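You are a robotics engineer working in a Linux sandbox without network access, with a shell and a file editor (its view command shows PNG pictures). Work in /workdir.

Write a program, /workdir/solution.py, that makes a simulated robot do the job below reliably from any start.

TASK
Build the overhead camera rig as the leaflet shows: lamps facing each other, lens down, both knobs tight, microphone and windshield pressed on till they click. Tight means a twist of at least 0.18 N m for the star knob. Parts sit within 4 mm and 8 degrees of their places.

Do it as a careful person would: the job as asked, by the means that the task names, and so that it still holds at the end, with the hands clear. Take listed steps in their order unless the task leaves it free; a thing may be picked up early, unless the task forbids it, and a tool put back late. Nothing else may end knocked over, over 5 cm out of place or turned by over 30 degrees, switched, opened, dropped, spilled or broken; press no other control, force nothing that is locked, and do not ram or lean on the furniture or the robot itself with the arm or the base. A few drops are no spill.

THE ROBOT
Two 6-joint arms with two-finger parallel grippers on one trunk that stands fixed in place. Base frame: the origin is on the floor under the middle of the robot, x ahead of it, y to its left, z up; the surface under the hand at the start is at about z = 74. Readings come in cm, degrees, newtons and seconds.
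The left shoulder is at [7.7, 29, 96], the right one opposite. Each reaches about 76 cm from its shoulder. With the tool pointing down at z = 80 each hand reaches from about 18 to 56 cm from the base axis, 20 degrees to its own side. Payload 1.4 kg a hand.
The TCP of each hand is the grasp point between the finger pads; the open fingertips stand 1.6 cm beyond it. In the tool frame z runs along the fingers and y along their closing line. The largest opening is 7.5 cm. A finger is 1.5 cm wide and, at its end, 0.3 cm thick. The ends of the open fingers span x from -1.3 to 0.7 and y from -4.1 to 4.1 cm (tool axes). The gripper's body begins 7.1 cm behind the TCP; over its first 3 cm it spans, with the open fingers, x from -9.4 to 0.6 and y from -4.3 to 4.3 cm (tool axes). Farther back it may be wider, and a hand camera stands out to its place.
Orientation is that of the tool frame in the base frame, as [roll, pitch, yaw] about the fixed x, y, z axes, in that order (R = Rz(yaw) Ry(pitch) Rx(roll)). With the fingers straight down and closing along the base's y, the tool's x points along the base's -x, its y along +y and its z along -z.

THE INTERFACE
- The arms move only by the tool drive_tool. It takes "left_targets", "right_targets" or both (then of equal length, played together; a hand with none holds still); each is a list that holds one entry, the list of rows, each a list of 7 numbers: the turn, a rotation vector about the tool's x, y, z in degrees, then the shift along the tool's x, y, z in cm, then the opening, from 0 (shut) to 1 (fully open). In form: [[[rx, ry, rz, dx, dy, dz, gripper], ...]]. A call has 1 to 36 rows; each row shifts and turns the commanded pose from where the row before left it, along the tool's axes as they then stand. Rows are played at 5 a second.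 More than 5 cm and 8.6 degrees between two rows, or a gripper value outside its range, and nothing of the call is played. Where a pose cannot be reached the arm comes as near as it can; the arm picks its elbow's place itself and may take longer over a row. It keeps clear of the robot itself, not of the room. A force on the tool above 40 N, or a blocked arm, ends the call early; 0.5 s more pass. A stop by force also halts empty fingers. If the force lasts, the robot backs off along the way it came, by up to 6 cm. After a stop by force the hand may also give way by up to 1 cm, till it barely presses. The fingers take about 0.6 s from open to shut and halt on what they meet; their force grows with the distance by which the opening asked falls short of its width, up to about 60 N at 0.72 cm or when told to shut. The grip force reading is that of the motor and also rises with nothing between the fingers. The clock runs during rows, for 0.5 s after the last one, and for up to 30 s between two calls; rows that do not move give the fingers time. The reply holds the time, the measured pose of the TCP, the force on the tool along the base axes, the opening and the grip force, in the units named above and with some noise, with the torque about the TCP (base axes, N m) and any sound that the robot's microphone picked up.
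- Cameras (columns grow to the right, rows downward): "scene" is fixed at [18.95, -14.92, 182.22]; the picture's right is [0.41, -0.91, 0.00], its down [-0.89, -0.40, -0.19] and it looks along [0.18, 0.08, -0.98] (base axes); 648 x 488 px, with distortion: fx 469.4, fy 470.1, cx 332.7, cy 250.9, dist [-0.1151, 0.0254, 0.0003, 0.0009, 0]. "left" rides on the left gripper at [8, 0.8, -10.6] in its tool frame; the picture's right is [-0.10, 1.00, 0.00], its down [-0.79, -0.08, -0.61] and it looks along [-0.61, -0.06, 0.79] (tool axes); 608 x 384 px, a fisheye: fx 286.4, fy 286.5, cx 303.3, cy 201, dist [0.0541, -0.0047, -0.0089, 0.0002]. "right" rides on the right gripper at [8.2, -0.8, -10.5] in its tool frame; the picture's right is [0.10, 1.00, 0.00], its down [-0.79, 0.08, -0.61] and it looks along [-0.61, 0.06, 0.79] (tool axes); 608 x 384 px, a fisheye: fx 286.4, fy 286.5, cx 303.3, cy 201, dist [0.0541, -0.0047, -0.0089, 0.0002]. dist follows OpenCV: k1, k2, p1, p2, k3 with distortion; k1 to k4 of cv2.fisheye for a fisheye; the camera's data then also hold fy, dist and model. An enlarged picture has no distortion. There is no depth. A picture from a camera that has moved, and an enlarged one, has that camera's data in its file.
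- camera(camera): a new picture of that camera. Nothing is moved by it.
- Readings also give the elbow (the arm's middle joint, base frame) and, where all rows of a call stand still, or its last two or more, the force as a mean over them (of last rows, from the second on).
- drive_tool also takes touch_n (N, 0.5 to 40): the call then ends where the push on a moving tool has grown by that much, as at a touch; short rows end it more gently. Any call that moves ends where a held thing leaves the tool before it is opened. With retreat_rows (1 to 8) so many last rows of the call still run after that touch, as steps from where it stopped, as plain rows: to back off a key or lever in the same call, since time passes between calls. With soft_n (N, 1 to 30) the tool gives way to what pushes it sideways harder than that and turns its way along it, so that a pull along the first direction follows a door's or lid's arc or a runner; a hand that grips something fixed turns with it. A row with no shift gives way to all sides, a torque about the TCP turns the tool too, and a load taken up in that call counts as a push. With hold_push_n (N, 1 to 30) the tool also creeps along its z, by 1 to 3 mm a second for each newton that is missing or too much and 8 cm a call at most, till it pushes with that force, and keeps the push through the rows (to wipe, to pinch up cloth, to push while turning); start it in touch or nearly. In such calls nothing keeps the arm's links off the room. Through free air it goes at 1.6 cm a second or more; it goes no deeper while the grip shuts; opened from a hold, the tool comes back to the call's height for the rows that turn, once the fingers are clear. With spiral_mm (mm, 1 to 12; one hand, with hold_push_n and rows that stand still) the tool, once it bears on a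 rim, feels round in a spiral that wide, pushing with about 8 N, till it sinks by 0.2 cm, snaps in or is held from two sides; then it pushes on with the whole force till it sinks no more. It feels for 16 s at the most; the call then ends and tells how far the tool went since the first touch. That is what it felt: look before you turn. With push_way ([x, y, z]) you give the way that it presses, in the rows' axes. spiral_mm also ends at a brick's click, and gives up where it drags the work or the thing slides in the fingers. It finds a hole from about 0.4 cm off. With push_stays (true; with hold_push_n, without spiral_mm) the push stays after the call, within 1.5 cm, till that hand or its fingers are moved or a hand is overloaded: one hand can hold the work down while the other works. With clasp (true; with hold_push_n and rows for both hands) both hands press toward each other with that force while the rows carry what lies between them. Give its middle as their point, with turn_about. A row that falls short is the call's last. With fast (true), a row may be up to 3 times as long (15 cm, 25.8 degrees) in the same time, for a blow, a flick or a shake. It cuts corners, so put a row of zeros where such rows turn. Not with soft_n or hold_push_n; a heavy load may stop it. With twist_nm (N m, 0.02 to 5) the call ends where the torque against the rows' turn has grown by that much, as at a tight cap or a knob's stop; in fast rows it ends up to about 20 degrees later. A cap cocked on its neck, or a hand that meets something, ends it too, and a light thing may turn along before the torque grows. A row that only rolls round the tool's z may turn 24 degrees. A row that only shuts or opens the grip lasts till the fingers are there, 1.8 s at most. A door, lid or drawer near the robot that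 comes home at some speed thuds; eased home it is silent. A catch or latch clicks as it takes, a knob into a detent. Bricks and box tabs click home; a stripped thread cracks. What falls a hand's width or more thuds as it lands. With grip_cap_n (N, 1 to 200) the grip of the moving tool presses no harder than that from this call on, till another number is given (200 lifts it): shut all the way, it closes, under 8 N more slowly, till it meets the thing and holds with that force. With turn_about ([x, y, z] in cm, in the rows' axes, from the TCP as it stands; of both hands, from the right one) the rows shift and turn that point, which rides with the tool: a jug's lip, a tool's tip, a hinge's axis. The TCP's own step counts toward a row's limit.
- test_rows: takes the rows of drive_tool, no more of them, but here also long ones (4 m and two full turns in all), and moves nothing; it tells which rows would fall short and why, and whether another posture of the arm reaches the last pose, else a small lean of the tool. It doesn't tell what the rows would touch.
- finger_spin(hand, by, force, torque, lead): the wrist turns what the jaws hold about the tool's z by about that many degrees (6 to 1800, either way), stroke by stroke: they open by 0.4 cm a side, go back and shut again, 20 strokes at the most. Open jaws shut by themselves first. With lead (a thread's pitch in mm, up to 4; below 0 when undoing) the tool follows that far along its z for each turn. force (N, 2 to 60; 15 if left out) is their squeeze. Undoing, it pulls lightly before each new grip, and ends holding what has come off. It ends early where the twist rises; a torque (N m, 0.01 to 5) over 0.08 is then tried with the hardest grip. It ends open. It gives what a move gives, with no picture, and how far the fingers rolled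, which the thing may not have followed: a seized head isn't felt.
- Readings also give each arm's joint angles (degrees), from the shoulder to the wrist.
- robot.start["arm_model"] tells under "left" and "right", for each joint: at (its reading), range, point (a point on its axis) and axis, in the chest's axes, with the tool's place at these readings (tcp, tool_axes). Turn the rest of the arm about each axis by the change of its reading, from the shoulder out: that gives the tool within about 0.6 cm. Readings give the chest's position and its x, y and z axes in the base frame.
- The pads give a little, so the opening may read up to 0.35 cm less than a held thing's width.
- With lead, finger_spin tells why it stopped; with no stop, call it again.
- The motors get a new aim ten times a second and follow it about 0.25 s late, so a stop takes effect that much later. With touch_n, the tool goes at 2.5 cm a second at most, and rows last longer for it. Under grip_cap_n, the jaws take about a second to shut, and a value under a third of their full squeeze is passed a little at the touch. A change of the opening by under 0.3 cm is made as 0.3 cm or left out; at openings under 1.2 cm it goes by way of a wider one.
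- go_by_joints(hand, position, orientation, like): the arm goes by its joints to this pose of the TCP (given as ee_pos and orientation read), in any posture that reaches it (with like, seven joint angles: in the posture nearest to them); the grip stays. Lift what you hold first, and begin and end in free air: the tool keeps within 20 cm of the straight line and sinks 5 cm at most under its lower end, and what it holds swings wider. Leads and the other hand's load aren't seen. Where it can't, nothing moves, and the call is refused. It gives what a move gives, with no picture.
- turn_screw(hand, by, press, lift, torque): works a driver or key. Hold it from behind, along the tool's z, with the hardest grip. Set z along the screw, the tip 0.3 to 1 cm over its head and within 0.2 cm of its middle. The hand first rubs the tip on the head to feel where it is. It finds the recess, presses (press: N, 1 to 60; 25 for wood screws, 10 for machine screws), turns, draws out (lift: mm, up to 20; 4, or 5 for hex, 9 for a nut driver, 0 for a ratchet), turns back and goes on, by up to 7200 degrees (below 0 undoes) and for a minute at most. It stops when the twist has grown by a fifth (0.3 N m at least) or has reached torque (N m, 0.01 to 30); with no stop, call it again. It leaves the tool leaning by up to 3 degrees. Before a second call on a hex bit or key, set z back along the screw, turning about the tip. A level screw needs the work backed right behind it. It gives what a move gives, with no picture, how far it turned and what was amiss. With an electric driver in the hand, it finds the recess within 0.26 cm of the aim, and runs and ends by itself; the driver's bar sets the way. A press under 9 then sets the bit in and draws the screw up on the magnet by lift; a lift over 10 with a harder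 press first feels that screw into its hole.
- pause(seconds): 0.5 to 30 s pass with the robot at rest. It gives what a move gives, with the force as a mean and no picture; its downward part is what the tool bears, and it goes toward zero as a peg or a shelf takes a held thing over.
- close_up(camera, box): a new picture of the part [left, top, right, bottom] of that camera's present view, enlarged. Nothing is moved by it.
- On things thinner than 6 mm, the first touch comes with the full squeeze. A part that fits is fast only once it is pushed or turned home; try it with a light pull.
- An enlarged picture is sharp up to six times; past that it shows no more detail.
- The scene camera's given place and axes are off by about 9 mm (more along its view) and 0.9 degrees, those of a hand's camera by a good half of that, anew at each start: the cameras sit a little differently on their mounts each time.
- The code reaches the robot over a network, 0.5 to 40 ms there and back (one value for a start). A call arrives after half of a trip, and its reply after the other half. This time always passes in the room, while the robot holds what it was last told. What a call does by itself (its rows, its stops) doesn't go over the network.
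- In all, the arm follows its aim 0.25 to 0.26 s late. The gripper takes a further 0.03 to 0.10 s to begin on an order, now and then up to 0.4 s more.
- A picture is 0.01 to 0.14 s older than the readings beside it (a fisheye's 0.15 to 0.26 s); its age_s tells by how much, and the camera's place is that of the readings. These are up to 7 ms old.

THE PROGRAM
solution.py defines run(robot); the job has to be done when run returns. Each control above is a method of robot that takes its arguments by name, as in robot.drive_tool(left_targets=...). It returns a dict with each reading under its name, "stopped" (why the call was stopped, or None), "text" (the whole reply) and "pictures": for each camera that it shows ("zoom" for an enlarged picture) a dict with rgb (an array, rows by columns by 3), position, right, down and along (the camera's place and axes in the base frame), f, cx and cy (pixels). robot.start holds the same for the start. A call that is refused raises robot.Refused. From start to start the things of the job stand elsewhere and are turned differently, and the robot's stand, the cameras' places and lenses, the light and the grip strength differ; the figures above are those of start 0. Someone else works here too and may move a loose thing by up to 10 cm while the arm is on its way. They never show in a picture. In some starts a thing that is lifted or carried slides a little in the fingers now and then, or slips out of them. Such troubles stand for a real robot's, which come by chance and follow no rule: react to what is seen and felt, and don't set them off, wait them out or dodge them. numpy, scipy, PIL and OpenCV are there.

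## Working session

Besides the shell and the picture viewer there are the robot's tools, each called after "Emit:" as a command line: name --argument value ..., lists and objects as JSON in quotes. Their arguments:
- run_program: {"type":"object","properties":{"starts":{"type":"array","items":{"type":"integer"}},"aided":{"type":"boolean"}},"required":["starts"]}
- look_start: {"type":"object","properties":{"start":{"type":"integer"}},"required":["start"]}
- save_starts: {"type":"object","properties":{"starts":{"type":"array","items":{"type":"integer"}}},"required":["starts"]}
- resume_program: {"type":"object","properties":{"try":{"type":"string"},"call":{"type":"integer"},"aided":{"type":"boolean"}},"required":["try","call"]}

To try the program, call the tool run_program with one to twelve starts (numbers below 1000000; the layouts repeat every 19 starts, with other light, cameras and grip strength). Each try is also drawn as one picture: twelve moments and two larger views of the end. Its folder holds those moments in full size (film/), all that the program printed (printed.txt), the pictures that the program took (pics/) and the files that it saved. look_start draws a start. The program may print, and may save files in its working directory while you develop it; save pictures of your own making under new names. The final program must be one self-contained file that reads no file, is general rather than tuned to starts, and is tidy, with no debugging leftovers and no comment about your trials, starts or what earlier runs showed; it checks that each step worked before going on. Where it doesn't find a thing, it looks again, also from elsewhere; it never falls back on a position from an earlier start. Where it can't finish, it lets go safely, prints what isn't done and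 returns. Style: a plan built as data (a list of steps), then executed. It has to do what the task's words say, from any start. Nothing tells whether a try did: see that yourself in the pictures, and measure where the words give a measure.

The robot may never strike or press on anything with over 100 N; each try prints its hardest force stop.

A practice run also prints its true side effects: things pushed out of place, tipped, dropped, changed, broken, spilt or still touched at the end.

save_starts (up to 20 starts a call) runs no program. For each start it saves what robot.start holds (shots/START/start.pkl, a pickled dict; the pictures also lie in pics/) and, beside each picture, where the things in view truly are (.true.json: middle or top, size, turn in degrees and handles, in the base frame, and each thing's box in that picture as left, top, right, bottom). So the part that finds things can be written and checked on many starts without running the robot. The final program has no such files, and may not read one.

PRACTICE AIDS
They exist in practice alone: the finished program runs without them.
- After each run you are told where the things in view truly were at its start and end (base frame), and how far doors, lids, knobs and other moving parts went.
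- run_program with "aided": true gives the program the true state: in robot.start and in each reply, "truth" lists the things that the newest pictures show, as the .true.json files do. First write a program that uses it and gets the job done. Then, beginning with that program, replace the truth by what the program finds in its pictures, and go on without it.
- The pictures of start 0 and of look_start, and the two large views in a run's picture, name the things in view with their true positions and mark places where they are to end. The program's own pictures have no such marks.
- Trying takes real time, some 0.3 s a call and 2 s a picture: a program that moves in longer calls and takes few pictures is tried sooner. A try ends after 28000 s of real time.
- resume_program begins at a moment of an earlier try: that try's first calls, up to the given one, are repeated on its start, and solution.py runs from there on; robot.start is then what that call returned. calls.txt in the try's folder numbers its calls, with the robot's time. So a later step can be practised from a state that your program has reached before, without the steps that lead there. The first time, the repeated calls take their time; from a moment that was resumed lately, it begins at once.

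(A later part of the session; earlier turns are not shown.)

```bash
mkdir -p /workdir/dev && cd /workdir/dev && cat > base0.py <<'EOF'
import numpy as np, cv2, pickle, time
from scipy.spatial.transform import Rotation as Rot
np.set_printoptions(precision=2,suppress=True,linewidth=170)

def pose(p=(0,0,0),R=None):
    T=np.eye(4); T[:3,3]=p
    if R is not None: T[:3,:3]=R
    return T
def rot(v): return cv2.Rodrigues(np.radians(np.asarray(v,float)))[0]
def rotvec(R): return Rot.from_matrix(R).as_rotvec(degrees=True)
def rx(a): return pose(R=rot([a,0,0]))
def ry(a): return pose(R=rot([0,a,0]))
def rz(a): return pose(R=rot([0,0,a]))
def inv(T): return pose(-T[:3,:3].T@T[:3,3],T[:3,:3].T)
def apply(T,P): return np.asarray(P,float)@T[:3,:3].T+T[:3,3]
DOWN=pose(R=np.diag([-1.,1,-1]))
SIDE={'left':1,'right':-1}
LO=np.array([-148,-88,2,-88,2,-118.]);HI=np.array([173,118,175,88,178,118.])
def fk(h,q):
    s=SIDE[h]
    T=pose([6,30*s,96])@rz(-s*q[0])@pose([2,0,0])@ry(q[1])@pose([0,0,26.4])@ry(q[2]-90)@pose([24.5,0,6])@ry(q[3])@pose([7.4,0,0])@rz(s*(q[4]-90))@rx(-s*q[5])
    return T@pose([16.63,0,-4.4])@ry(90)
def ik(h,T):
    s=SIDE[h]
    W=apply(T,[-4.4,0,-16.63])-[6,30*s,96]
    a=np.degrees(np.arctan2(W[1],W[0]))
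    R=rot([0,0,-a])@T[:3,:3]@rot([0,-90,0])
    p,y,r=Rot.from_matrix(R).as_euler('YZX',degrees=True)
    if p<-60: p+=360
    u=np.hypot(W[0],W[1])-2-7.4*np.cos(np.radians(p)); v=W[2]+7.4*np.sin(np.radians(p))
    L1,L2=26.4,np.hypot(24.5,6); d2=u*u+v*v
    c=(d2-L1*L1-L2*L2)/(2*L1*L2)
    if abs(c)>1: return None
    e=np.arccos(c)
    q1=np.degrees(np.arctan2(u,v)-np.arctan2(L2*np.sin(e),L1+L2*np.cos(e)))
    q2=np.degrees(e+np.arctan2(6,24.5))
    return np.array([-s*a,q1,q2,p-q1-(q2-90),90+s*y,-s*r])
def margin(h,T):
    q=ik(h,T)
    if q is None: return -99
    return min((q-LO).min(),(HI-q).min(),q[2]-24)
def tool(r,h): return pose(r[h+'_ee_pos'],Rot.from_euler('xyz',r[h+'_orientation'],degrees=True).as_matrix())
def joints(r,h): return np.delete(np.array(r[h+'_joint angles']),2)
def campose(p): 
    return pose(p['position'],Rot.from_matrix(np.array([p['right'],p['down'],p['along']]).T).as_matrix())
def project(p,P,T=None):
    X=apply(inv(campose(p) if T is None else T),np.atleast_2d(P))
    x=X[:,:2]/X[:,2:]
    m=p.get('model')
    if m=='fisheye':
        r=np.linalg.norm(X[:,:2],axis=1)+1e-12; th=np.arctan2(r,X[:,2]); k=p['dist']
        x=X[:,:2]*(th*(1+k[0]*th**2+k[1]*th**4+k[2]*th**6+k[3]*th**8)/r)[:,None]
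    elif m=='radial':
        k=p['dist']; r2=(x*x).sum(1); g=1+k[0]*r2+k[1]*r2**2+k[4]*r2**3
        x=np.c_[x[:,0]*g+2*k[2]*x[:,0]*x[:,1]+k[3]*(r2+2*x[:,0]**2),x[:,1]*g+k[2]*(r2+2*x[:,1]**2)+2*k[3]*x[:,0]*x[:,1]]
    return x*[p['f'],p.get('fy',p['f'])]+[p['cx'],p['cy']]
class Bot:
    def __init__(s,robot):
        s.robot=robot; s.r=robot.start; s.grip={'left':1,'right':1}; s.log=[]
        s.lens=robot.start['pictures']
        s.mount={h:inv(tool(s.r,h))@campose(s.lens[h]) for h in SIDE}
    def T(s,h): return tool(s.r,h)
    def rows(s,h,path,**kw):
        cur=s.T(h); rows=[]
        for T in path:
            D=inv(cur)@T; rows.append([*rotvec(D[:3,:3]),*D[:3,3],s.grip[h]]); cur=T
        for i in range(0,len(rows),36):
            s.r=s.robot.drive_tool(**{h+'_targets':[[[float(x) for x in r] for r in rows[i:i+36]]]},**kw)
            if s.r['stopped']: print('STOP',s.r['stopped']); break
        return s.r
    def line(s,h,T,step=3,**kw):
        A=s.T(h); w=rotvec(A[:3,:3].T@T[:3,:3]); n=int(max(np.linalg.norm(T[:3,3]-A[:3,3])/step,np.linalg.norm(w)/8))+1
        return s.rows(h,[pose(A[:3,3]+(T[:3,3]-A[:3,3])*t,A[:3,:3]@rot(w*t)) for t in np.arange(1,n+1)/n],**kw)
    def jmove(s,h,T):
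        q0=ik(h,s.T(h)); q1=ik(h,T)
        n=1
        while True:
            P=[fk(h,q0+(q1-q0)*t) for t in np.arange(0,n+1)/n]
            D=[inv(a)@b for a,b in zip(P,P[1:])]
            if max(np.linalg.norm(d[:3,3]) for d in D)<4.5 and max(np.linalg.norm(rotvec(d[:3,:3])) for d in D)<8.3: break
            n+=1
        return s.rows(h,P[1:])
    def setgrip(s,h,g,**kw):
        s.grip[h]=g; s.r=s.robot.drive_tool(**{h+'_targets':[[[0,0,0,0,0,0,g]]]},**kw); return s.r
    def rec(s,p,tag,cam):
        s.log.append(dict(tag=tag,cam=cam,pic=p,r={k:v for k,v in s.r.items() if k not in('pictures','arm_model')}))
        return p
    def shot(s,c,tag=''): return s.rec(s.robot.camera(camera=c)['pictures'][c],tag,c)
    def zoom(s,c,P,tag='',pad=5):
        T=None if c=='scene' else s.T(c)@s.mount[c]
        uv=project(s.lens[c],P,T); H,W=s.lens[c]['rgb'].shape[:2]
        a=np.maximum(uv.min(0)-pad,0); b=np.minimum(uv.max(0)+pad,[W,H])
        return s.rec(s.robot.close_up(camera=c,box=[int(a[0]),int(a[1]),int(b[0]),int(b[1])])['pictures']['zoom'],tag,c)
    def save(s): pickle.dump(s.log,open('log.pkl','wb'))
def cube(c,r): return np.array(c)+r*np.array([[i,j,k] for i in(-1,1) for j in(-1,1) for k in(-1,1)])
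EOF
python3 - <<'EOF'
exec(open('/workdir/dev/base0.py').read())
d=pickle.load(open('/workdir/shots/1/start.pkl','rb'))
for h in SIDE:
    q=joints(d,h); print(q, ik(h,tool(d,h))); print(fk(h,q)-tool(d,h))
    q=np.array([20,30,70,40,60,50.]); print(ik(h,fk(h,q)))
# reach map for tool down
for z in [76,80,85,90,94,98,102]:
    out=[]
    for yaw in [0,45,90,110]:
        rs=[x for x in range(10,80) if margin('right',pose([6+x,-30,z])@rz(yaw)@DOWN)>2]
        out.append((yaw,min(rs),max(rs)) if rs else None)
    for pit in [-15,-30,-45,30,45]:
        rs=[x for x in range(10,80) if margin('right',pose([6+x,-30,z])@ry(pit)@DOWN)>2]
        out.append(('p',pit,min(rs),max(rs)) if rs else None)
    print(z,out)
EOF
```

```text
[-37.7   4.9  89.6  85.   90.9 -37.5] [-37.75   4.82  89.62  85.02  90.85 -37.56]
[[ 0.   -0.   -0.    0.03]
 [-0.   -0.    0.    0.01]
 [ 0.    0.    0.   -0.02]
 [ 0.    0.    0.    0.  ]]
[20. 30. 70. 40. 60. 50.]
[34.2 21.3 83.7 75.3 90.3 33.9] [34.17 21.33 83.53 75.37 90.33 33.78]
[[-0.    0.   -0.   -0.05]
 [ 0.    0.   -0.    0.  ]
 [ 0.   -0.    0.   -0.05]
 [ 0.    0.    0.    0.  ]]
[20. 30. 70. 40. 60. 50.]
76 [(0, 10, 48), (45, 10, 49), (90, 10, 52), (110, 12, 54), ('p', -15, 13, 55), ('p', -30, 20, 61), ('p', -45, 26, 67), ('p', 30, 10, 35), ('p', 45, 10, 27)]
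80 [(0, 10, 48), (45, 10, 49), (90, 10, 52), (110, 10, 54), ('p', -15, 10, 54), ('p', -30, 17, 61), ('p', -45, 25, 67), ('p', 30, 10, 33), ('p', 45, 10, 25)]
85 [(0, 10, 47), (45, 10, 48), (90, 10, 51), (110, 10, 52), ('p', -15, 10, 53), ('p', -30, 10, 60), ('p', -45, 19, 66), ('p', 30, 10, 30), ('p', 45, 10, 22)]
90 [(0, 10, 44), (45, 10, 46), (90, 10, 49), (110, 10, 50), ('p', -15, 10, 51), ('p', -30, 10, 58), ('p', -45, 12, 65), ('p', 30, 10, 25), ('p', 45, 10, 16)]
94 [(0, 10, 41), (45, 10, 43), (90, 10, 46), (110, 10, 47), ('p', -15, 10, 50), ('p', -30, 10, 57), ('p', -45, 10, 63), ('p', 30, 10, 17), None]
98 [(0, 10, 37), (45, 10, 38), (90, 12, 41), (110, 13, 43), ('p', -15, 10, 48), ('p', -30, 10, 55), ('p', -45, 10, 62), None, None]
102 [(0, 17, 28), (45, 18, 29), (90, 21, 32), (110, 23, 33), ('p', -15, 10, 44), ('p', -30, 10, 52), ('p', -45, 10, 60), None, None]
```

```bash
cd /workdir && cat > dev/exp1.py <<'EOF'
def best_pose(h,p,yaw_rel=0,pitches=range(0,-61,-5),off=(0,0,0)):
    a=np.degrees(np.arctan2(p[1]-30*SIDE[h],p[0]-6))
    for pit in pitches:
        T=pose(p)@rz(a)@ry(pit)@rz(yaw_rel)@DOWN@pose(-np.array(off,float))
        if margin(h,T)>3: return T
def run(robot):
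    b=Bot(robot); tr=robot.start['truth']
    park={h:best_pose(h,[22,48*SIDE[h],100]) for h in SIDE}
    for h in SIDE: b.jmove(h,park[h])
    b.shot('scene','all')
    for t in tr:
        if 'candle' in t['name']: continue
        r=max(t['size'])/2
        b.zoom('scene',cube(t['centre'],r)*[1,1,0.5]+[0,0,t['centre'][2]/2],t['name'])
    base=[t for t in tr if t['name']=='rig base'][0]['centre']
    for d in [(0,-12,-1),(0,12,-1),(5,-7,-1),(-5,-12,-1)]:
        b.zoom('scene',cube(np.add(base,d),3),'base detail')
    for h in ['right','left']:
        for t in tr:
            c=np.array(t['centre'])
            if (c[1]<0)!=(h=='right') or 'candle' in t['name'] or t['name'] in('rig base','orange filter','blue filter'): continue
            for yr in [0,80,-80]:
                hgt=max(t['foot_top_z'][1]-c[2]+6,9)
                if h=='left': hgt=max(hgt,96-c[2])
                T=best_pose(h,c,yr,off=(0,0,hgt))
                if T is None or (h=='left' and T[2,3]<94.5): print('no',t['name'],yr); continue
                b.jmove(h,T)
                b.zoom(h,cube(c,max(t['size'])/2),t['name'],pad=15)
                if yr==0: b.shot(h,t['name'])
        b.jmove(h,park[h])
    b.save()
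EOF
cat dev/base0.py dev/exp1.py > solution.py
```

```text
(no output)
```

Emit:
run_program --starts '[7]' --aided true

```text
start 7: the program ran to its end; ended at 126 s after 105 calls; force stops 0; side effects: none; picture: runs/004_start7/film.png
truly, at the start (base frame, cm): square post middle [51.3, 17.9, 83.0], turned -99.0 degrees; video lamp middle [39.0, 20.7, 78.0], turned -152.0 degrees; orange filter middle [50.0, -38.9, 77.5], turned -90.0 degrees; square post middle [50.3, 11.4, 83.0], turned -99.0 degrees; video lamp middle [59.1, -14.4, 78.0], turned -99.0 degrees; blue filter middle [49.9, -32.3, 77.5], turned -90.0 degrees; cross bar middle [25.5, -9.8, 74.5], turned -100.0 degrees; camera cradle middle [25.1, -34.8, 75.2], turned 122.0 degrees; little camera middle [27.7, 29.0, 75.9], turned -168.0 degrees; star knob middle [50.2, 26.4, 75.0], turned -58.0 degrees; star knob middle [59.8, 3.6, 75.0], turned -135.0 degrees; microphone middle [33.9, -34.0, 75.1], turned -167.0 degrees; windshield middle [35.7, -43.3, 75.5], turned 105.0 degrees; rig base middle [41.5, -11.0, 76.7], turned -90.0 degrees; post block middle [50.8, 14.6, 75.4], turned -99.0 degrees; white candle middle [48.0, 45.8, 78.7], turned -90.0 degrees
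truly, at the end (base frame, cm): square post middle [51.3, 17.9, 83.0], turned -99.0 degrees; video lamp middle [39.0, 20.7, 78.0], turned -152.0 degrees; orange filter middle [50.0, -38.9, 77.5], turned -90.0 degrees; square post middle [50.3, 11.4, 83.0], turned -99.0 degrees; video lamp middle [59.1, -14.4, 78.0], turned -99.0 degrees; blue filter middle [49.9, -32.3, 77.5], turned -90.0 degrees; cross bar middle [25.5, -9.8, 74.5], turned -100.0 degrees; camera cradle middle [25.1, -34.8, 75.2], turned 122.0 degrees; little camera middle [27.7, 29.0, 75.9], turned -168.0 degrees; star knob middle [50.2, 26.4, 75.0], turned -58.0 degrees; star knob middle [59.8, 3.6, 75.0], turned -135.0 degrees; microphone middle [33.9, -34.0, 75.1], turned -167.0 degrees; windshield middle [35.7, -43.3, 75.5], turned 105.0 degrees; cork candle holder middle [30.0, 61.5, 75.4], turned -90.0 degrees; cork candle holder middle [38.0, 61.5, 75.4], turned -90.0 degrees; red candle middle [48.0, 49.4, 78.7], turned -90.0 degrees
no star knob 0
```

```bash
cd /workdir && cat > dev/mont.py <<'EOF'
import pickle, numpy as np, cv2, sys
from PIL import Image, ImageDraw
def load(run):
    import glob
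    return pickle.load(open(glob.glob(f'/workdir/runs/{run}*/log.pkl')[0],'rb'))
def gam(a,g): return (255*(a/255.)**g).astype(np.uint8)
def mont(ims,path,cols=3,size=None,labels=None):
    size=size or (max(i.shape[1] for i in ims),max(i.shape[0] for i in ims))
    rows=(len(ims)+cols-1)//cols
    W=Image.new('RGB',(size[0]*cols,size[1]*rows))
    for i,a in enumerate(ims):
        im=Image.fromarray(a); k=min(size[0]/im.width,size[1]/im.height)
        if abs(k-1)>1e-3: im=im.resize((int(im.width*k),int(im.height*k)),Image.LANCZOS)
        if labels: ImageDraw.Draw(im).text((4,4),str(labels[i]),fill=(255,0,255))
        W.paste(im,(size[0]*(i%cols),size[1]*(i//cols)))
    W.save(path)
EOF
python3 - <<'EOF'
import sys; sys.path.insert(0,'/workdir/dev')
from mont import *
L=load('004')
print([(i,l['cam'][0],l['tag']) for i,l in enumerate(L)])
idx=[i for i,l in enumerate(L) if l['cam']=='scene'][1:]
mont([gam(L[i]['pic']['rgb'],.7) for i in idx[:20]],'tmp/a.png',5,(380,286),idx)
EOF
```

```text
[(0, 's', 'all'), (1, 's', 'square post'), (2, 's', 'video lamp'), (3, 's', 'orange filter'), (4, 's', 'square post'), (5, 's', 'video lamp'), (6, 's', 'blue filter'), (7, 's', 'cross bar'), (8, 's', 'camera cradle'), (9, 's', 'little camera'), (10, 's', 'star knob'), (11, 's', 'star knob'), (12, 's', 'microphone'), (13, 's', 'windshield'), (14, 's', 'rig base'), (15, 's', 'post block'), (16, 's', 'base detail'), (17, 's', 'base detail'), (18, 's', 'base detail'), (19, 's', 'base detail'), (20, 'r', 'video lamp'), (21, 'r', 'video lamp'), (22, 'r', 'video lamp'), (23, 'r', 'video lamp'), (24, 'r', 'cross bar'), (25, 'r', 'cross bar'), (26, 'r', 'cross bar'), (27, 'r', 'cross bar'), (28, 'r', 'camera cradle'), (29, 'r', 'camera cradle'), (30, 'r', 'camera cradle'), (31, 'r', 'camera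 cradle'), (32, 'r', 'microphone'), (33, 'r', 'microphone'), (34, 'r', 'microphone'), (35, 'r', 'microphone'), (36, 'r', 'windshield'), (37, 'r', 'windshield'), (38, 'r', 'windshield'), (39, 'r', 'windshield'), (40, 'l', 'square post'), (41, 'l', 'square post'), (42, 'l', 'square post'), (43, 'l', 'square post'), (44, 'l', 'video lamp'), (45, 'l', 'video lamp'), (46, 'l', 'video lamp'), (47, 'l', 'video lamp'), (48, 'l', 'square post'), (49, 'l', 'square post'), (50, 'l', 'square post'), (51, 'l', 'square post'), (52, 'l', 'little camera'), (53, 'l', 'little camera'), (54, 'l', 'little camera'), (55, 'l', 'little camera'), (56, 'l', 'star knob'), (57, 'l', 'star knob'), (58, 'l', 'star knob'), (59, 'l', 'star knob'), (60, 'l', 'star knob'), (61, 'l', 'star knob'), (62, 'l', 'post block'), (63, 'l', 'post block'), (64, 'l', 'post block'), (65, 'l', 'post block')]
```

View /workdir/tmp/a.png

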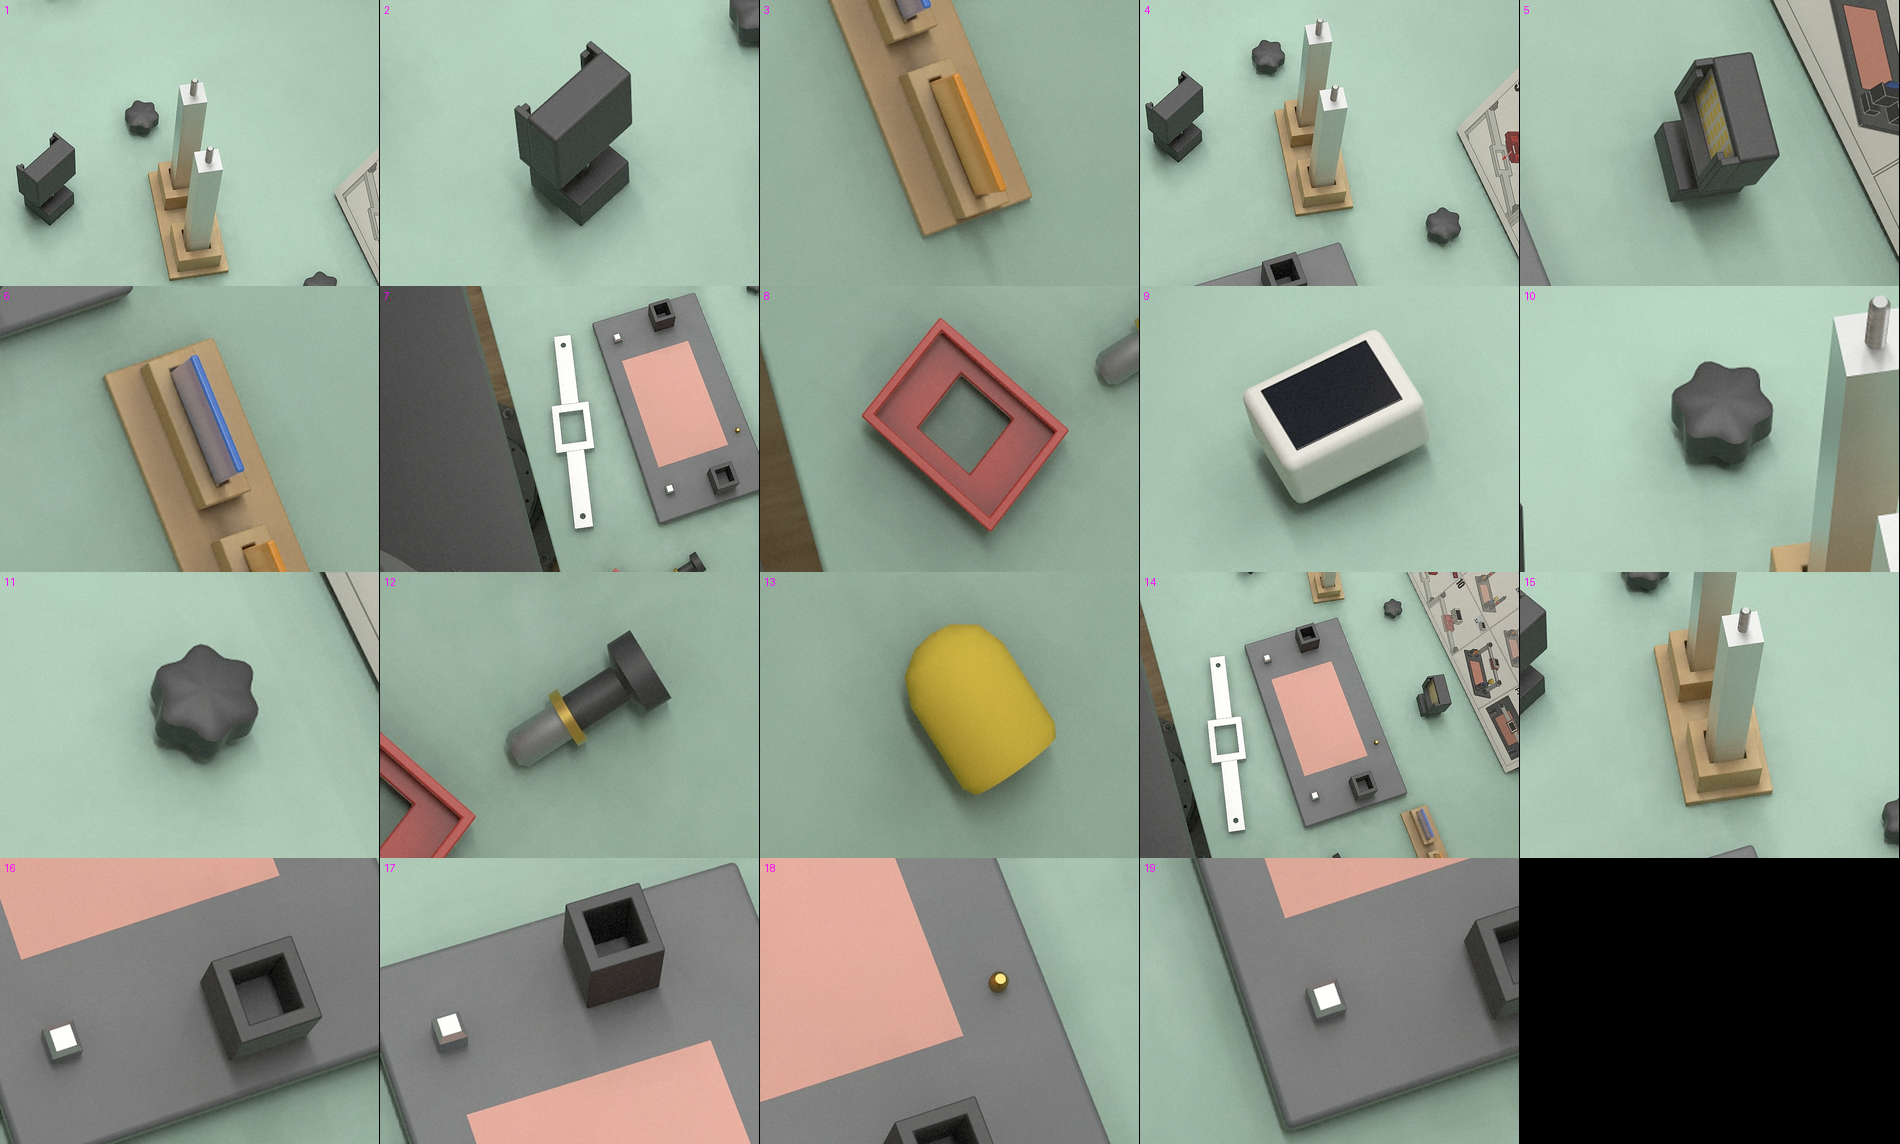

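```bash
cd /workdir && python3 - <<'EOF'
import sys; sys.path.insert(0,'/workdir/dev')
from mont import *
L=load('004')
idx=[20,22,23,44,46,47,28,30,32,34,35,36,38,39,52,54,56,58,40,42]
mont([gam(L[i]['pic']['rgb'],.6) for i in idx[:20]],'tmp/a.png',5,(380,380),idx)
EOF
```

```text
(no output)
```

View /workdir/tmp/a.png

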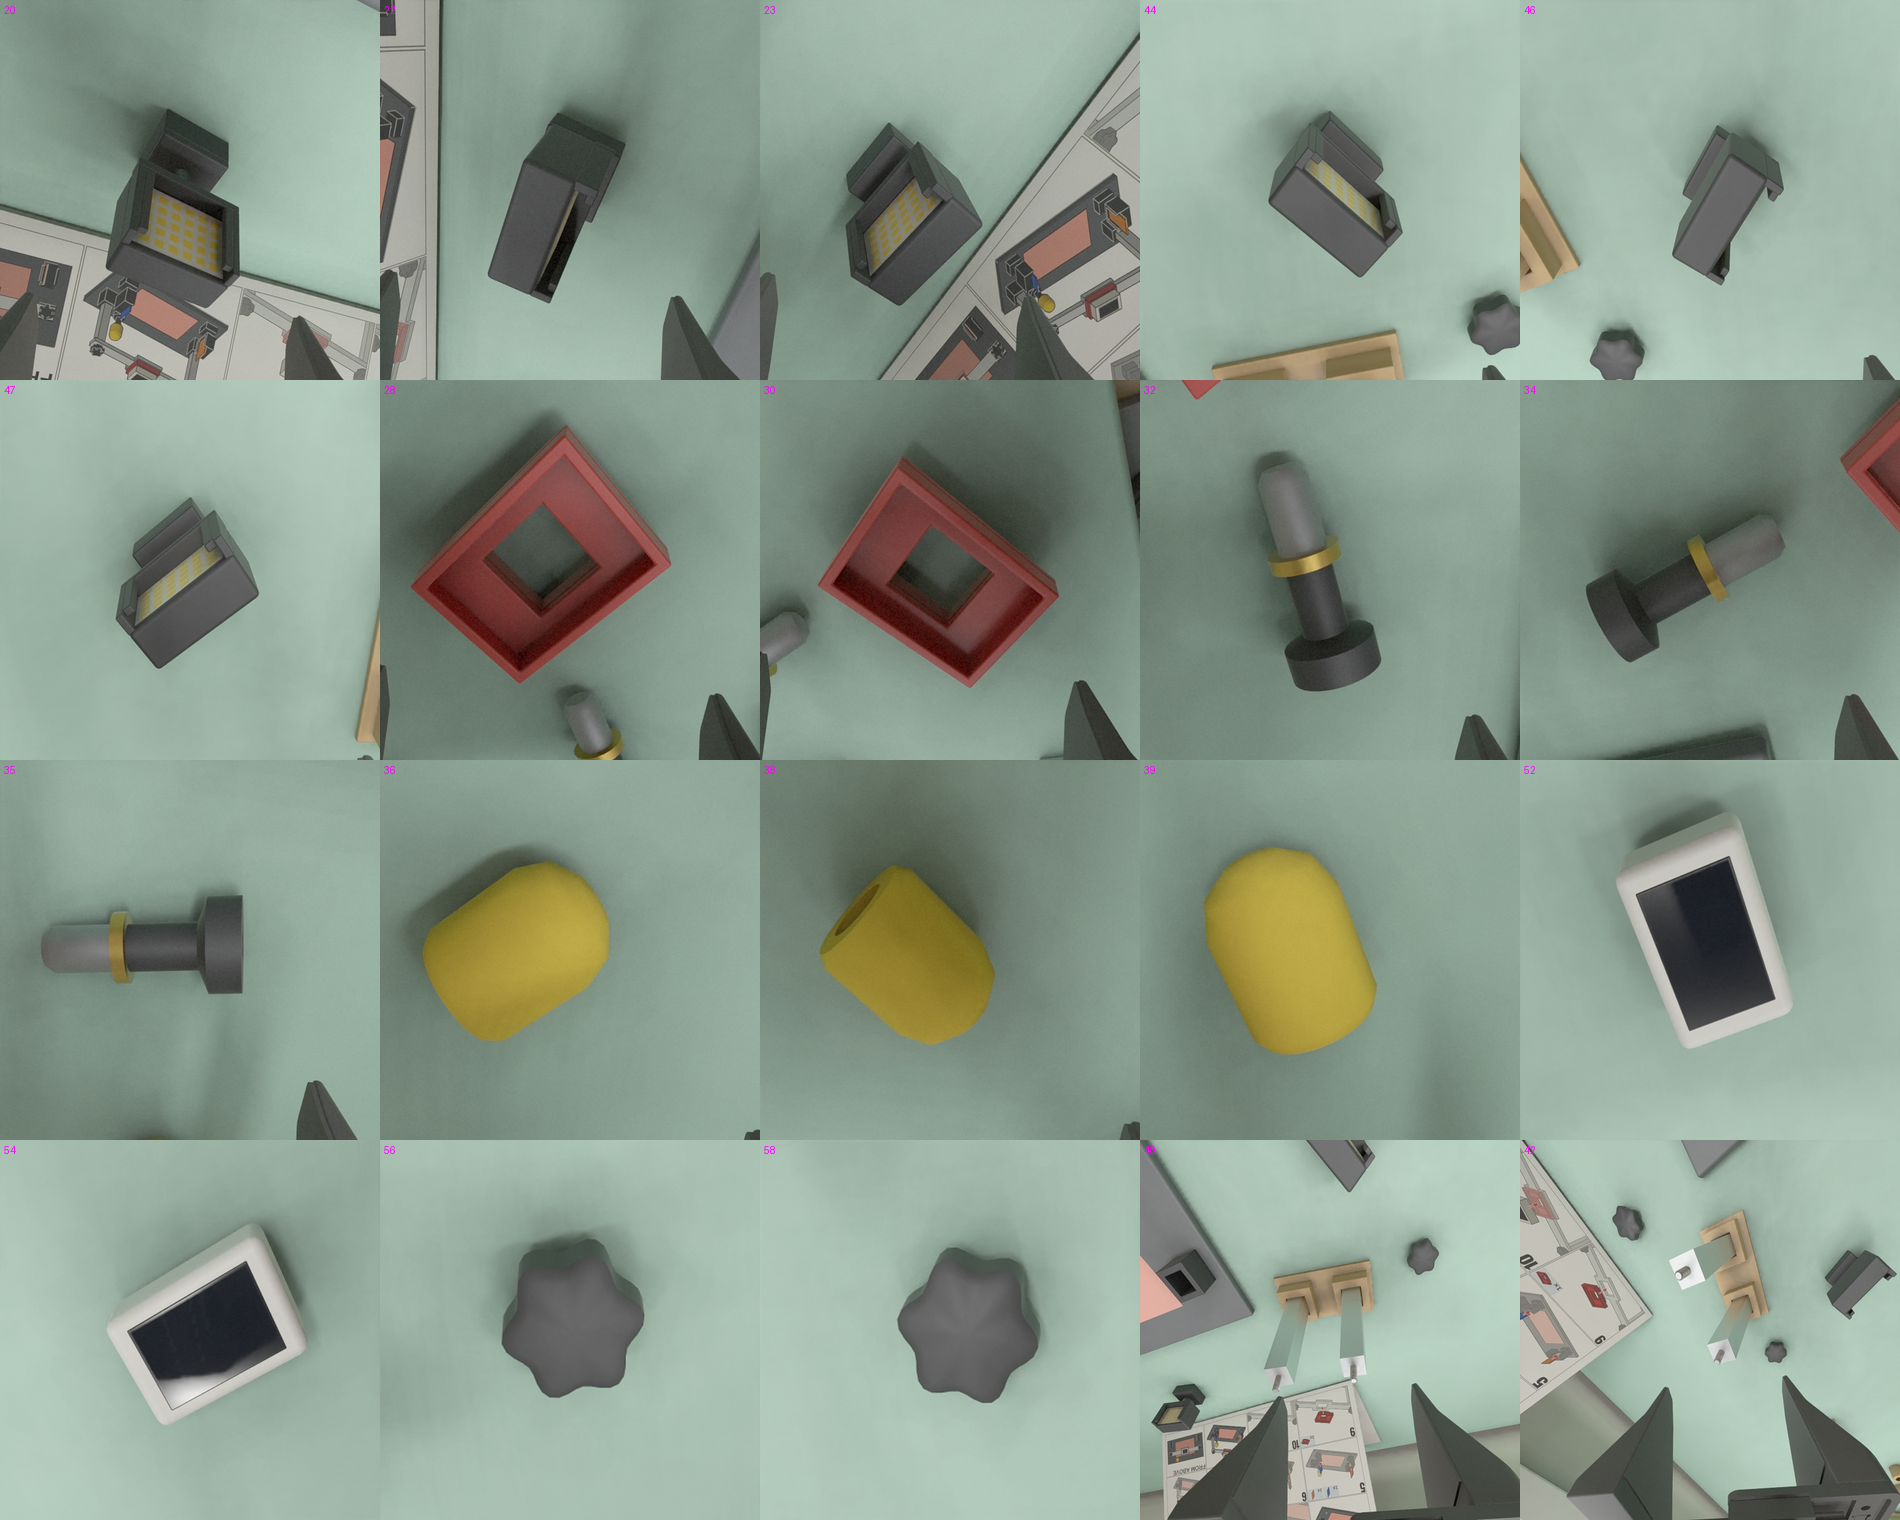

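```bash
cd /workdir/dev && cat > vis0.py <<'EOF'
from scipy.spatial import ConvexHull
COLOURS={'table':(135,175,148),'plate':(78,78,80),'black':(38,38,38),'pink':(225,150,135),'red':(160,45,42),
 'yellow':(185,150,25),'white':(205,203,195),'screen':(14,15,22),'wood':(175,135,80),'brass':(170,135,45),'grey':(105,103,105),
 'blue':(45,85,175),'orange':(205,115,35),'led':(130,120,70),'steel':None,'hole':None,'finger':(35,35,35),'any':None}
NAMES=list(COLOURS)
MIX=np.array([[1/3,1/3,1/3],[1.5,-1.5,0],[-.5,-.5,1]],np.float32)
def features(rgb): return np.log(np.asarray(rgb,np.float32)+12)@MIX.T
TINT=np.array([features(c) if c else [np.nan]*3 for c in COLOURS.values()])
def box(x,y,z,r=0):
    x,y=[(-a/2,a/2) if np.isscalar(a) else a for a in (x,y)]
    P=np.array([[i,j,k] for i in x for j in y for k in z],float)
    if not r: return P
    S=np.sign(P-P.mean(0)); D=np.array([[1,0,0],[0,1,0],[0,0,1],[.866,.5,0],[.5,.866,0],[.866,0,.5],[.5,0,.866],[0,.866,.5],[0,.5,.866],[.577,.577,.577]])
    return ((P-r*S)[:,None]+r*S[:,None]*D).reshape(-1,3)
def lathe(prof,at=(0,0),n=24,phase=0):
    a=np.arange(n)*2*np.pi/n+phase
    return np.vstack([np.c_[at[0]+r*np.cos(a),at[1]+r*np.sin(a),np.full(n,z)] for r,z in prof])
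def taper(prof,at=(0,0)): return lathe([(w/np.sqrt(2),z) for w,z in prof],at,4,np.pi/4)
def frame(outer,inner,z,at=(0,0)):
    (X,Y),(x,y)=np.array(outer)/2,np.array(inner)/2
    out=[box((-X,-x),(-Y,Y),z),box((x,X),(-Y,Y),z),box((-X,X),(y,Y),z),box((-X,X),(-Y,-y),z)]
    return [b+[at[0],at[1],0] for b in out]
class Model:
    def __init__(s,solids):
        s.V=np.vstack([p for p,m in solids]); E=[];N=[];planes=[];s.first=[];mat=[];k=0
        for P,m in solids:
            h=ConvexHull(P); eq=h.equations
            s.first.append(sum(map(len,planes))); planes.append(eq[np.unique(eq.round(4)+0.,axis=0,return_index=True)[1]]); mat.append(NAMES.index(m))
            for i,nb in enumerate(h.neighbors):
                for c,j in enumerate(nb):
                    if j>i and eq[i,:3]@eq[j,:3]<.9999: E.append(np.delete(h.simplices[i],c)+k); N.append([eq[i,:3],eq[j,:3]])
            k+=len(P)
        s.E=np.array(E); s.N=np.array(N); s.crease=(s.N[:,0]*s.N[:,1]).sum(1)<.77
        s.owner=np.repeat(np.arange(len(planes)),[len(p) for p in planes]); s.planes=np.vstack(planes); s.mat=np.array(mat)
        s.mid=(s.V.min(0)+s.V.max(0))/2; s.radius=np.linalg.norm(s.V-s.mid,axis=1).max()
    def cast(s,o,D):
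        den=D@s.planes[:,:3].T; t=-(s.planes[:,:3]@o+s.planes[:,3])/np.where(den==0,1e-12,den)
        tin=np.where(den<0,t,-1e9); a=np.maximum.reduceat(tin,s.first,axis=1); b=np.minimum.reduceat(np.where(den>=0,t,1e9),s.first,axis=1)
        a=np.where((a<b)&(a>0),a,np.inf); k=a.argmin(1)
        face=np.where(s.owner==k[:,None],tin,-np.inf).argmax(1)
        return a[np.arange(len(D)),k],s.planes[face,:3],s.mat[k]
class Frame:
    def __init__(s,T,sigma=None,parent=None,model=None,use=True):
        s.T=T.copy(); s.T0=T.copy(); s.parent=parent; s.model=model; s.use=use
        s.sigma=None if sigma is None else np.array(sigma,float)
    def world(s): return s.T if s.parent is None else s.parent.world()@s.T
    def chain(s): return [s]+(s.parent.chain() if s.parent else [])
def cast(things,o,D):
    depth=np.full(len(D),np.inf); nrm=np.zeros((len(D),3)); mat=np.zeros(len(D),int); who=np.full(len(D),-1)
    for i,f in enumerate(things):
        W=f.world(); c=apply(W,f.model.mid)-o; al=D@c
        k=np.flatnonzero(c@c-al*al<f.model.radius**2)
        if not len(k): continue
        t,n,m=f.model.cast(apply(inv(W),o),D[k]@W[:3,:3]); near=t<depth[k]; k=k[near]
        depth[k]=t[near]; nrm[k]=n[near]@W[:3,:3].T; mat[k]=m[near]; who[k]=i
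    return depth,nrm,mat,who
def unit(v): return v/(np.linalg.norm(v,axis=-1,keepdims=True)+1e-12)
class View:
    def __init__(s,pic,frame):
        s.pic=pic; s.frame=frame; s.F=features(cv2.GaussianBlur(pic['rgb'].astype(np.float32),(0,0),.8)); s.f=pic['f']
    def px(s,P): return project(s.pic,P,s.frame.world())
    def samples(s,f,things,gap=6):
        m=f.model; W=f.world(); C=s.frame.world(); o=C[:3,3]; V=apply(W,m.V)
        front=((apply(inv(W),o)-m.V[m.E[:,0]])[:,None]*m.N).sum(2)>0
        E=m.E[(front[:,0]!=front[:,1])|(m.crease&front.all(1))]
        A,B=V[E[:,0]],V[E[:,1]]
        L=np.linalg.norm(unit(A-o)-unit(B-o),axis=1)*s.f/gap
        n=np.minimum(np.floor(L+(np.arange(len(L))*.618)%1),150).astype(int)
        e=np.repeat(np.arange(len(E)),n); t=(np.arange(len(e))-np.repeat(np.cumsum(n)-n,n)+.5)/n[e]
        P=A[e]+(B-A)[e]*t[:,None]; tang=unit(B-A)[e]
        uv=s.px(P); H,Wd=s.F.shape[:2]
        ok=(unit(P-o)@C[:3,2]>.3)&(uv>4).all(1)&(uv[:,0]<Wd-5)&(uv[:,1]<H-5)
        e,t,P,tang,uv=e[ok],t[ok],P[ok],tang[ok],uv[ok]
        d=np.linalg.norm(P-o,axis=1); D=(P-o)/d[:,None]; side=unit(np.cross(D,tang)); eps=.004/d[:,None]
        da,na,ma,wa=cast(things,o,unit(D+side*eps)); db,nb,mb,wb=cast(things,o,unit(D-side*eps))
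        ok=(np.minimum(da,db)>d-.05)&((ma!=mb)|((na*nb).sum(1)<.85)|(np.abs(np.minimum(da,1e3)-np.minimum(db,1e3))>.25))
        tuv=unit(s.px(P+tang*.01)-uv); nuv=np.c_[-tuv[:,1],tuv[:,0]]
        nuv*=np.sign(((s.px(P+side*.01)-uv)*nuv).sum(1))[:,None]
        return dict(e=E[e[ok]],t=t[ok],p=apply(inv(W),P[ok]),uv=uv[ok],n=nuv[ok],ma=ma[ok],mb=mb[ok])
    def profile(s,S,R):
        k=np.arange(-R-1,R+2); tang=np.c_[S['n'][:,1],-S['n'][:,0]]
        xy=(S['uv'][:,None]+k[:,None]*S['n'][:,None]).astype(np.float32)
        prof=sum(cv2.remap(s.F,(xy+(tang*a)[:,None]).astype(np.float32),None,cv2.INTER_LINEAR,borderMode=cv2.BORDER_REPLICATE) for a in(-2,0,2))/3
        G=prof[:,2:]-prof[:,:-2]; want=TINT[S['ma']]-TINT[S['mb']]; size=np.linalg.norm(want,axis=1)
        known=size>.3
        sc=np.where(known[:,None],(G*unit(np.nan_to_num(want))[:,None]).sum(2),np.linalg.norm(G,axis=2))
        return sc,np.where(known,size,0)
    def match(s,S,R):
        sc,size=s.profile(S,R); k=np.arange(-R,R+1)
        peak=np.zeros(sc.shape,bool); peak[:,1:-1]=(sc[:,1:-1]>=sc[:,:-2])&(sc[:,1:-1]>sc[:,2:])
        j=np.where(peak,sc*np.exp(-(k/R)**2),-1).argmax(1).clip(1,2*R-1); i=np.arange(len(j))
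        a,b,c=sc[i,j-1],sc[i,j],sc[i,j+1]
        off=k[j]+np.clip(.5*(a-c)/np.minimum(a-2*b+c,-1e-6),-.5,.5)
        w=np.clip((b-.02)/(.06+.08*size),0,1)*peak[i,j]*np.where(size>0,1,.5)
        return off,w
def rows_for(v,f,S,free):
    P=apply(f.world(),S['p']); uv=v.px(P)
    g=np.stack([((v.px(P+d*1e-3)-uv)*S['n']).sum(1)*1e3 for d in np.eye(3)],1)
    J=np.zeros((len(P),6*len(free)))
    for i,a in enumerate(free):
        sign=(a in f.chain())-(a in v.frame.chain())
        if sign:
            W=a.world(); gl=g@W[:3,:3]
            J[:,6*i:6*i+6]=sign*np.c_[gl,np.radians(np.cross(apply(inv(W),P),gl))]
    return ((S['goal']-uv)*S['n']).sum(1),J,g
def delta(A,B):
    D=inv(A)@B; return np.r_[D[:3,3],rotvec(D[:3,:3])]
def step(d): return pose(d[:3],rot(d[3:]))
def fit(jobs,free,radii=(12,6,3,3),shape=None):
    """jobs: (view, things). shape: (params dict, names, builder(params)->{frame: solids})"""
    for R in radii:
        obs=[]
        for v,things in jobs:
            for f in things:
                if not f.use: continue
                S=v.samples(f,things)
                if len(S['t'])<1: continue
                off,S['w']=v.match(S,R); S['goal']=S['uv']+S['n']*off[:,None]; obs.append((v,f,S))
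        if shape:
            par,names,build=shape; V0={f:np.vstack([p for p,m in so]) for f,so in build(par).items()}
            dV=[{f:(np.vstack([p for p,m in so])-V0[f])/1e-3 for f,so in build({**par,n:par[n]+1e-3}).items()} for n in names]
        ns=len(shape[1]) if shape else 0
        for it in range(4):
            n=6*len(free); H=np.zeros((n+ns,n+ns)); b=np.zeros(n+ns); c=max(R/2/1.6**it,.7)
            for v,f,S in obs:
                r,J,g=rows_for(v,f,S,free)
                if shape:
                    lerp=lambda V:V[S['e'][:,0]]*(1-S['t'][:,None])+V[S['e'][:,1]]*S['t'][:,None]
                    S['dp']=[lerp(d[f]) if f in d else 0*S['p'] for d in dV]
                    J=np.c_[J,np.stack([((g@f.world()[:3,:3])*d).sum(1) for d in S['dp']],1)]
                w=S['w']/(1+(r/c)**2)**2/c**2*.3; S['r']=r
                H+=J.T@(J*w[:,None]); b+=J.T@(r*w)
            for i,a in enumerate(free):
                k=np.arange(6*i,6*i+6); H[k,k]+=1/a.sigma**2; b[k]-=delta(a.T0,a.T)/a.sigma**2
            k=np.arange(n,n+ns); H[k,k]+=1/.1**2
            d=np.linalg.solve(H,b)
            for i,a in enumerate(free): a.T=a.T@step(d[6*i:6*i+6])
            if shape:
                for j,nm in enumerate(names):
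                    par[nm]+=d[n+j]
                    for v,f,S in obs: S['p']=S['p']+S['dp'][j]*d[n+j]
        if shape:
            for f,so in build(par).items(): f.model=Model(so)
    return obs,np.sqrt(np.diag(np.linalg.inv(H)))
def draw(v,things,g=.6,k=1,obs=None):
    im=(255*(v.pic['rgb']/255.)**g).astype(np.uint8); im=cv2.resize(im,None,fx=k,fy=k,interpolation=cv2.INTER_CUBIC)
    for f in things:
        S=v.samples(f,things,gap=4/k)
        if not len(S['t']): continue
        off,w=v.match(S,3)
        for p,o,ww in zip(S['uv'],off,w):
            cv2.circle(im,tuple(((p+.5)*k*16-8).astype(int)),14,(0,60,255) if abs(o)<1 and ww>.2 else (255,0,0),-1,cv2.LINE_AA,4)
    return im
def rays(p,uv):
    x=(np.atleast_2d(uv)-[p['cx'],p['cy']])/[p['f'],p.get('fy',p['f'])]
    if p.get('model')=='fisheye':
        r=np.linalg.norm(x,axis=1)+1e-9; th=r.copy(); k=p['dist']
        for _ in range(8): th=r/(1+k[0]*th**2+k[1]*th**4+k[2]*th**6+k[3]*th**8)
        return np.c_[x*(np.sin(th)/r)[:,None],np.cos(th)]
    return unit(np.c_[x,np.ones(len(x))])
def onplane(p,T,uv,z):
    D=rays(p,uv)@T[:3,:3].T; return T[:3,3]+D*((z-T[2,3])/D[:,2])[:,None]
EOF
cat > all0.py <<'EOF'
exec(open('/workdir/dev/base0.py').read()); exec(open('/workdir/dev/vis0.py').read()); exec(open('/workdir/dev/mont.py').read())
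EOF
python3 - <<'EOF'
exec(open('/workdir/dev/all0.py').read())
L=load('004'); p=L[14]['pic']; k=648/380
f=lambda uv,z: onplane(p,campose(p),np.array(uv)*k,z)[:,:2]
c=f([(105,73),(198,46),(266,220),(168,254)],75.4); m=c.mean(0); print(m,c-m)
print('mat',f([(132,107),(192,90),(227,183),(165,203)],75.4)-m)
print('studs',f([(127,86),(175,224)],76)-m)
print('sock',f([(168,62),(224,210)],79.4)-m)
print('pin',f([(237,170)],76)-m)
p=L[16]['pic']; print(f([(201,104),(291,78),(321,156),(230,181)],79.4)-m,f([(228,110),(280,95),(300,142),(246,157)],79.4)-m)
print(f([(42,172),(72,162),(82,194),(51,205)],75.4)-m,f([(49,171),(70,165),(77,184),(56,191)],76.4)-m)
EOF
```

```text
[ 42.06 -10.72] [[ -8.47  15.9 ]
 [  8.36  15.86]
 [  8.18 -15.76]
 [ -8.07 -16.01]]
mat [[-5.98  8.59]
 [ 4.59  8.42]
 [ 4.49 -8.38]
 [-5.96 -8.4 ]]
studs [[ -5.7   12.23]
 [ -5.62 -12.09]]
sock [[  1.62  12.87]
 [  1.69 -12.87]]
pin [[ 6.63 -6.99]]
[[ -0.19 -11.42]
 [  3.32 -11.53]
 [  3.33 -14.56]
 [ -0.16 -14.4 ]] [[  0.68 -11.93]
 [  2.71 -12.  ]
 [  2.78 -13.85]
 [  0.7  -13.76]]
[[ -6.13 -11.37]
 [ -4.92 -11.36]
 [ -4.96 -12.63]
 [ -6.21 -12.66]] [[ -5.98 -11.57]
 [ -5.15 -11.6 ]
 [ -5.14 -12.36]
 [ -5.97 -12.36]]
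```

```bash
cd /workdir && cat >> dev/base0.py <<'EOF'
def best_pose(h,p,yaw_rel=0,pitches=range(0,-61,-5),off=(0,0,0)):
    a=np.degrees(np.arctan2(p[1]-30*SIDE[h],p[0]-6))
    for pit in pitches:
        T=pose(p)@rz(a)@ry(pit)@rz(yaw_rel)@DOWN@pose(-np.array(off,float))
        if margin(h,T)>3: return T
EOF
cat > dev/exp2.py <<'EOF'
def run(robot):
    b=Bot(robot); tr=robot.start['truth']
    park={h:best_pose(h,[22,48*SIDE[h],100]) for h in SIDE}
    b.jmove('right',park['right'])
    b.jmove('left',best_pose('left',[35,30,99]))
    for yaw in [-26,64,-116]:
        for g in ([1,0] if yaw!=64 else [1]):
            T=pose([36,40,96])@rz(yaw+26+(0))@DOWN
            T=pose([36,40,96])@rz({-26:27,64:117,-116:-63}[yaw])@DOWN
            b.jmove('left',T); b.setgrip('left',g)
            b.zoom('scene',cube(apply(T,[-3,0,-6]),6),'grip')
            if g==1: b.zoom('scene',cube(apply(T,[-3,0,-12]),11),'grip')
    b.setgrip('left',1)
    b.jmove('left',best_pose('left',[35,10,102],pitches=[-10]))
    b.shot('scene','all')
    for t in tr:
        if 'candle' in t['name'] or 'block' in t['name']: continue
        r=max(t['size'])/2
        b.zoom('scene',cube(t['centre'],r*.7)*[1,1,0.5]+[0,0,t['centre'][2]/2],t['name'])
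        if 'post' in t['name']: b.zoom('scene',cube(np.add(t['centre'],[0,0,7]),1),'post top')
    base=[t for t in tr if t['name']=='rig base'][0]['centre']
    for d in [(0,-12,-1),(0,12,-1),(5,-7,-1),(-5,-12,-1)]:
        b.zoom('scene',cube(np.add(base,d),3),'base detail')
    b.jmove('left',park['left'])
    rng=np.random.default_rng(1)
    for h in ['right','left']:
        n=0
        while n<30:
            p=np.array(base)+[rng.uniform(-22,4),rng.uniform(-25,12) if h=='right' else rng.uniform(-14,8),0]; p[2]=rng.uniform(86,102) if h=='right' else rng.uniform(93,104)
            a=np.degrees(np.arctan2(p[1]-30*SIDE[h],p[0]-6))
            T=pose(p)@rz(a)@ry(rng.uniform(-45,15))@rx(rng.uniform(-25,25))@rz(rng.uniform(-100,100))@DOWN
            if margin(h,T)<4: continue
            X=apply(inv(T@b.mount[h]),np.array(base)); 
            if X[2]<0 or abs(X[0]/X[2])>.6 or not -.5<X[1]/X[2]<-.05: continue
            if apply(T,[[-9.4,4,-7],[-9.4,-4,-7],[10,0,-10]])[:,2].min()<(86 if h=='right' else 95): continue
            b.jmove(h,T); n+=1
            b.r=robot.pause(seconds=.5)
            b.zoom(h,apply(pose(base),[[i,j,0] for i in(-8,8) for j in(-15,15)]),'calib',pad=10)
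        b.jmove(h,best_pose(h,[30,5*SIDE[h],102],pitches=[-10]))
        for g in [1,.6,.3,0]:
            b.setgrip(h,g); b.r=robot.pause(seconds=.5); b.shot(h,'fingers'); b.zoom(h,apply(b.T(h),[[0,g*4+1,1],[0,-g*4-1,1],[0,0,-2]]),'fingers')
        b.setgrip(h,1)
        b.jmove(h,park[h])
    b.save()
EOF
cat dev/base0.py dev/exp2.py > solution.py
```

```text
(no output)
```

Emit:
run_program --starts '[8]' --aided true

```text
start 8: the program ran to its end; ended at 277 s after 262 calls; force stops 0; side effects: none; picture: runs/005_start8/film.png
truly, at the start (base frame, cm): square post middle [48.2, 22.4, 83.0], turned -80.0 degrees; video lamp middle [34.0, 10.4, 78.0], turned 3.0 degrees; orange filter middle [49.3, -42.8, 77.5], turned -97.0 degrees; square post middle [49.3, 15.9, 83.0], turned -80.0 degrees; video lamp middle [56.8, -36.2, 78.0], turned -74.0 degrees; blue filter middle [50.1, -36.2, 77.5], turned -97.0 degrees; cross bar middle [30.7, -13.9, 74.5], turned 86.0 degrees; camera cradle middle [40.7, -34.7, 75.2], turned -133.0 degrees; little camera middle [73.0, 16.9, 75.9], turned 51.0 degrees; star knob middle [34.6, 36.2, 75.0], turned -85.0 degrees; star knob middle [38.1, 20.8, 75.0], turned 3.0 degrees; microphone middle [59.7, -15.8, 75.1], turned -113.0 degrees; windshield middle [41.1, -49.2, 75.5], turned 62.0 degrees; post block middle [48.8, 19.2, 75.4], turned -80.0 degrees; rig base middle [46.5, -11.0, 76.7], turned -90.0 degrees; filter block middle [49.8, -39.5, 75.1], turned -97.0 degrees
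truly, at the end (base frame, cm): square post middle [48.2, 22.4, 83.0], turned -80.0 degrees; video lamp middle [34.0, 10.4, 78.0], turned 3.0 degrees; orange filter middle [49.3, -42.8, 77.5], turned -97.0 degrees; square post middle [49.3, 15.9, 83.0], turned -80.0 degrees; video lamp middle [56.8, -36.2, 78.0], turned -74.0 degrees; blue filter middle [50.1, -36.2, 77.5], turned -97.0 degrees; cross bar middle [30.7, -13.9, 74.5], turned 86.0 degrees; camera cradle middle [40.7, -34.7, 75.2], turned -133.0 degrees; little camera middle [73.0, 16.9, 75.9], turned 51.0 degrees; star knob middle [34.6, 36.2, 75.0], turned -85.0 degrees; star knob middle [38.1, 20.8, 75.0], turned 3.0 degrees; microphone middle [59.7, -15.8, 75.1], turned -113.0 degrees; windshield middle [41.1, -49.2, 75.5], turned 62.0 degrees; red candle middle [53.0, 49.4, 78.7], turned -90.0 degrees; white candle middle [53.0, 45.8, 78.7], turned -90.0 degrees; filter block middle [49.8, -39.5, 75.1], turned -97.0 degrees
```

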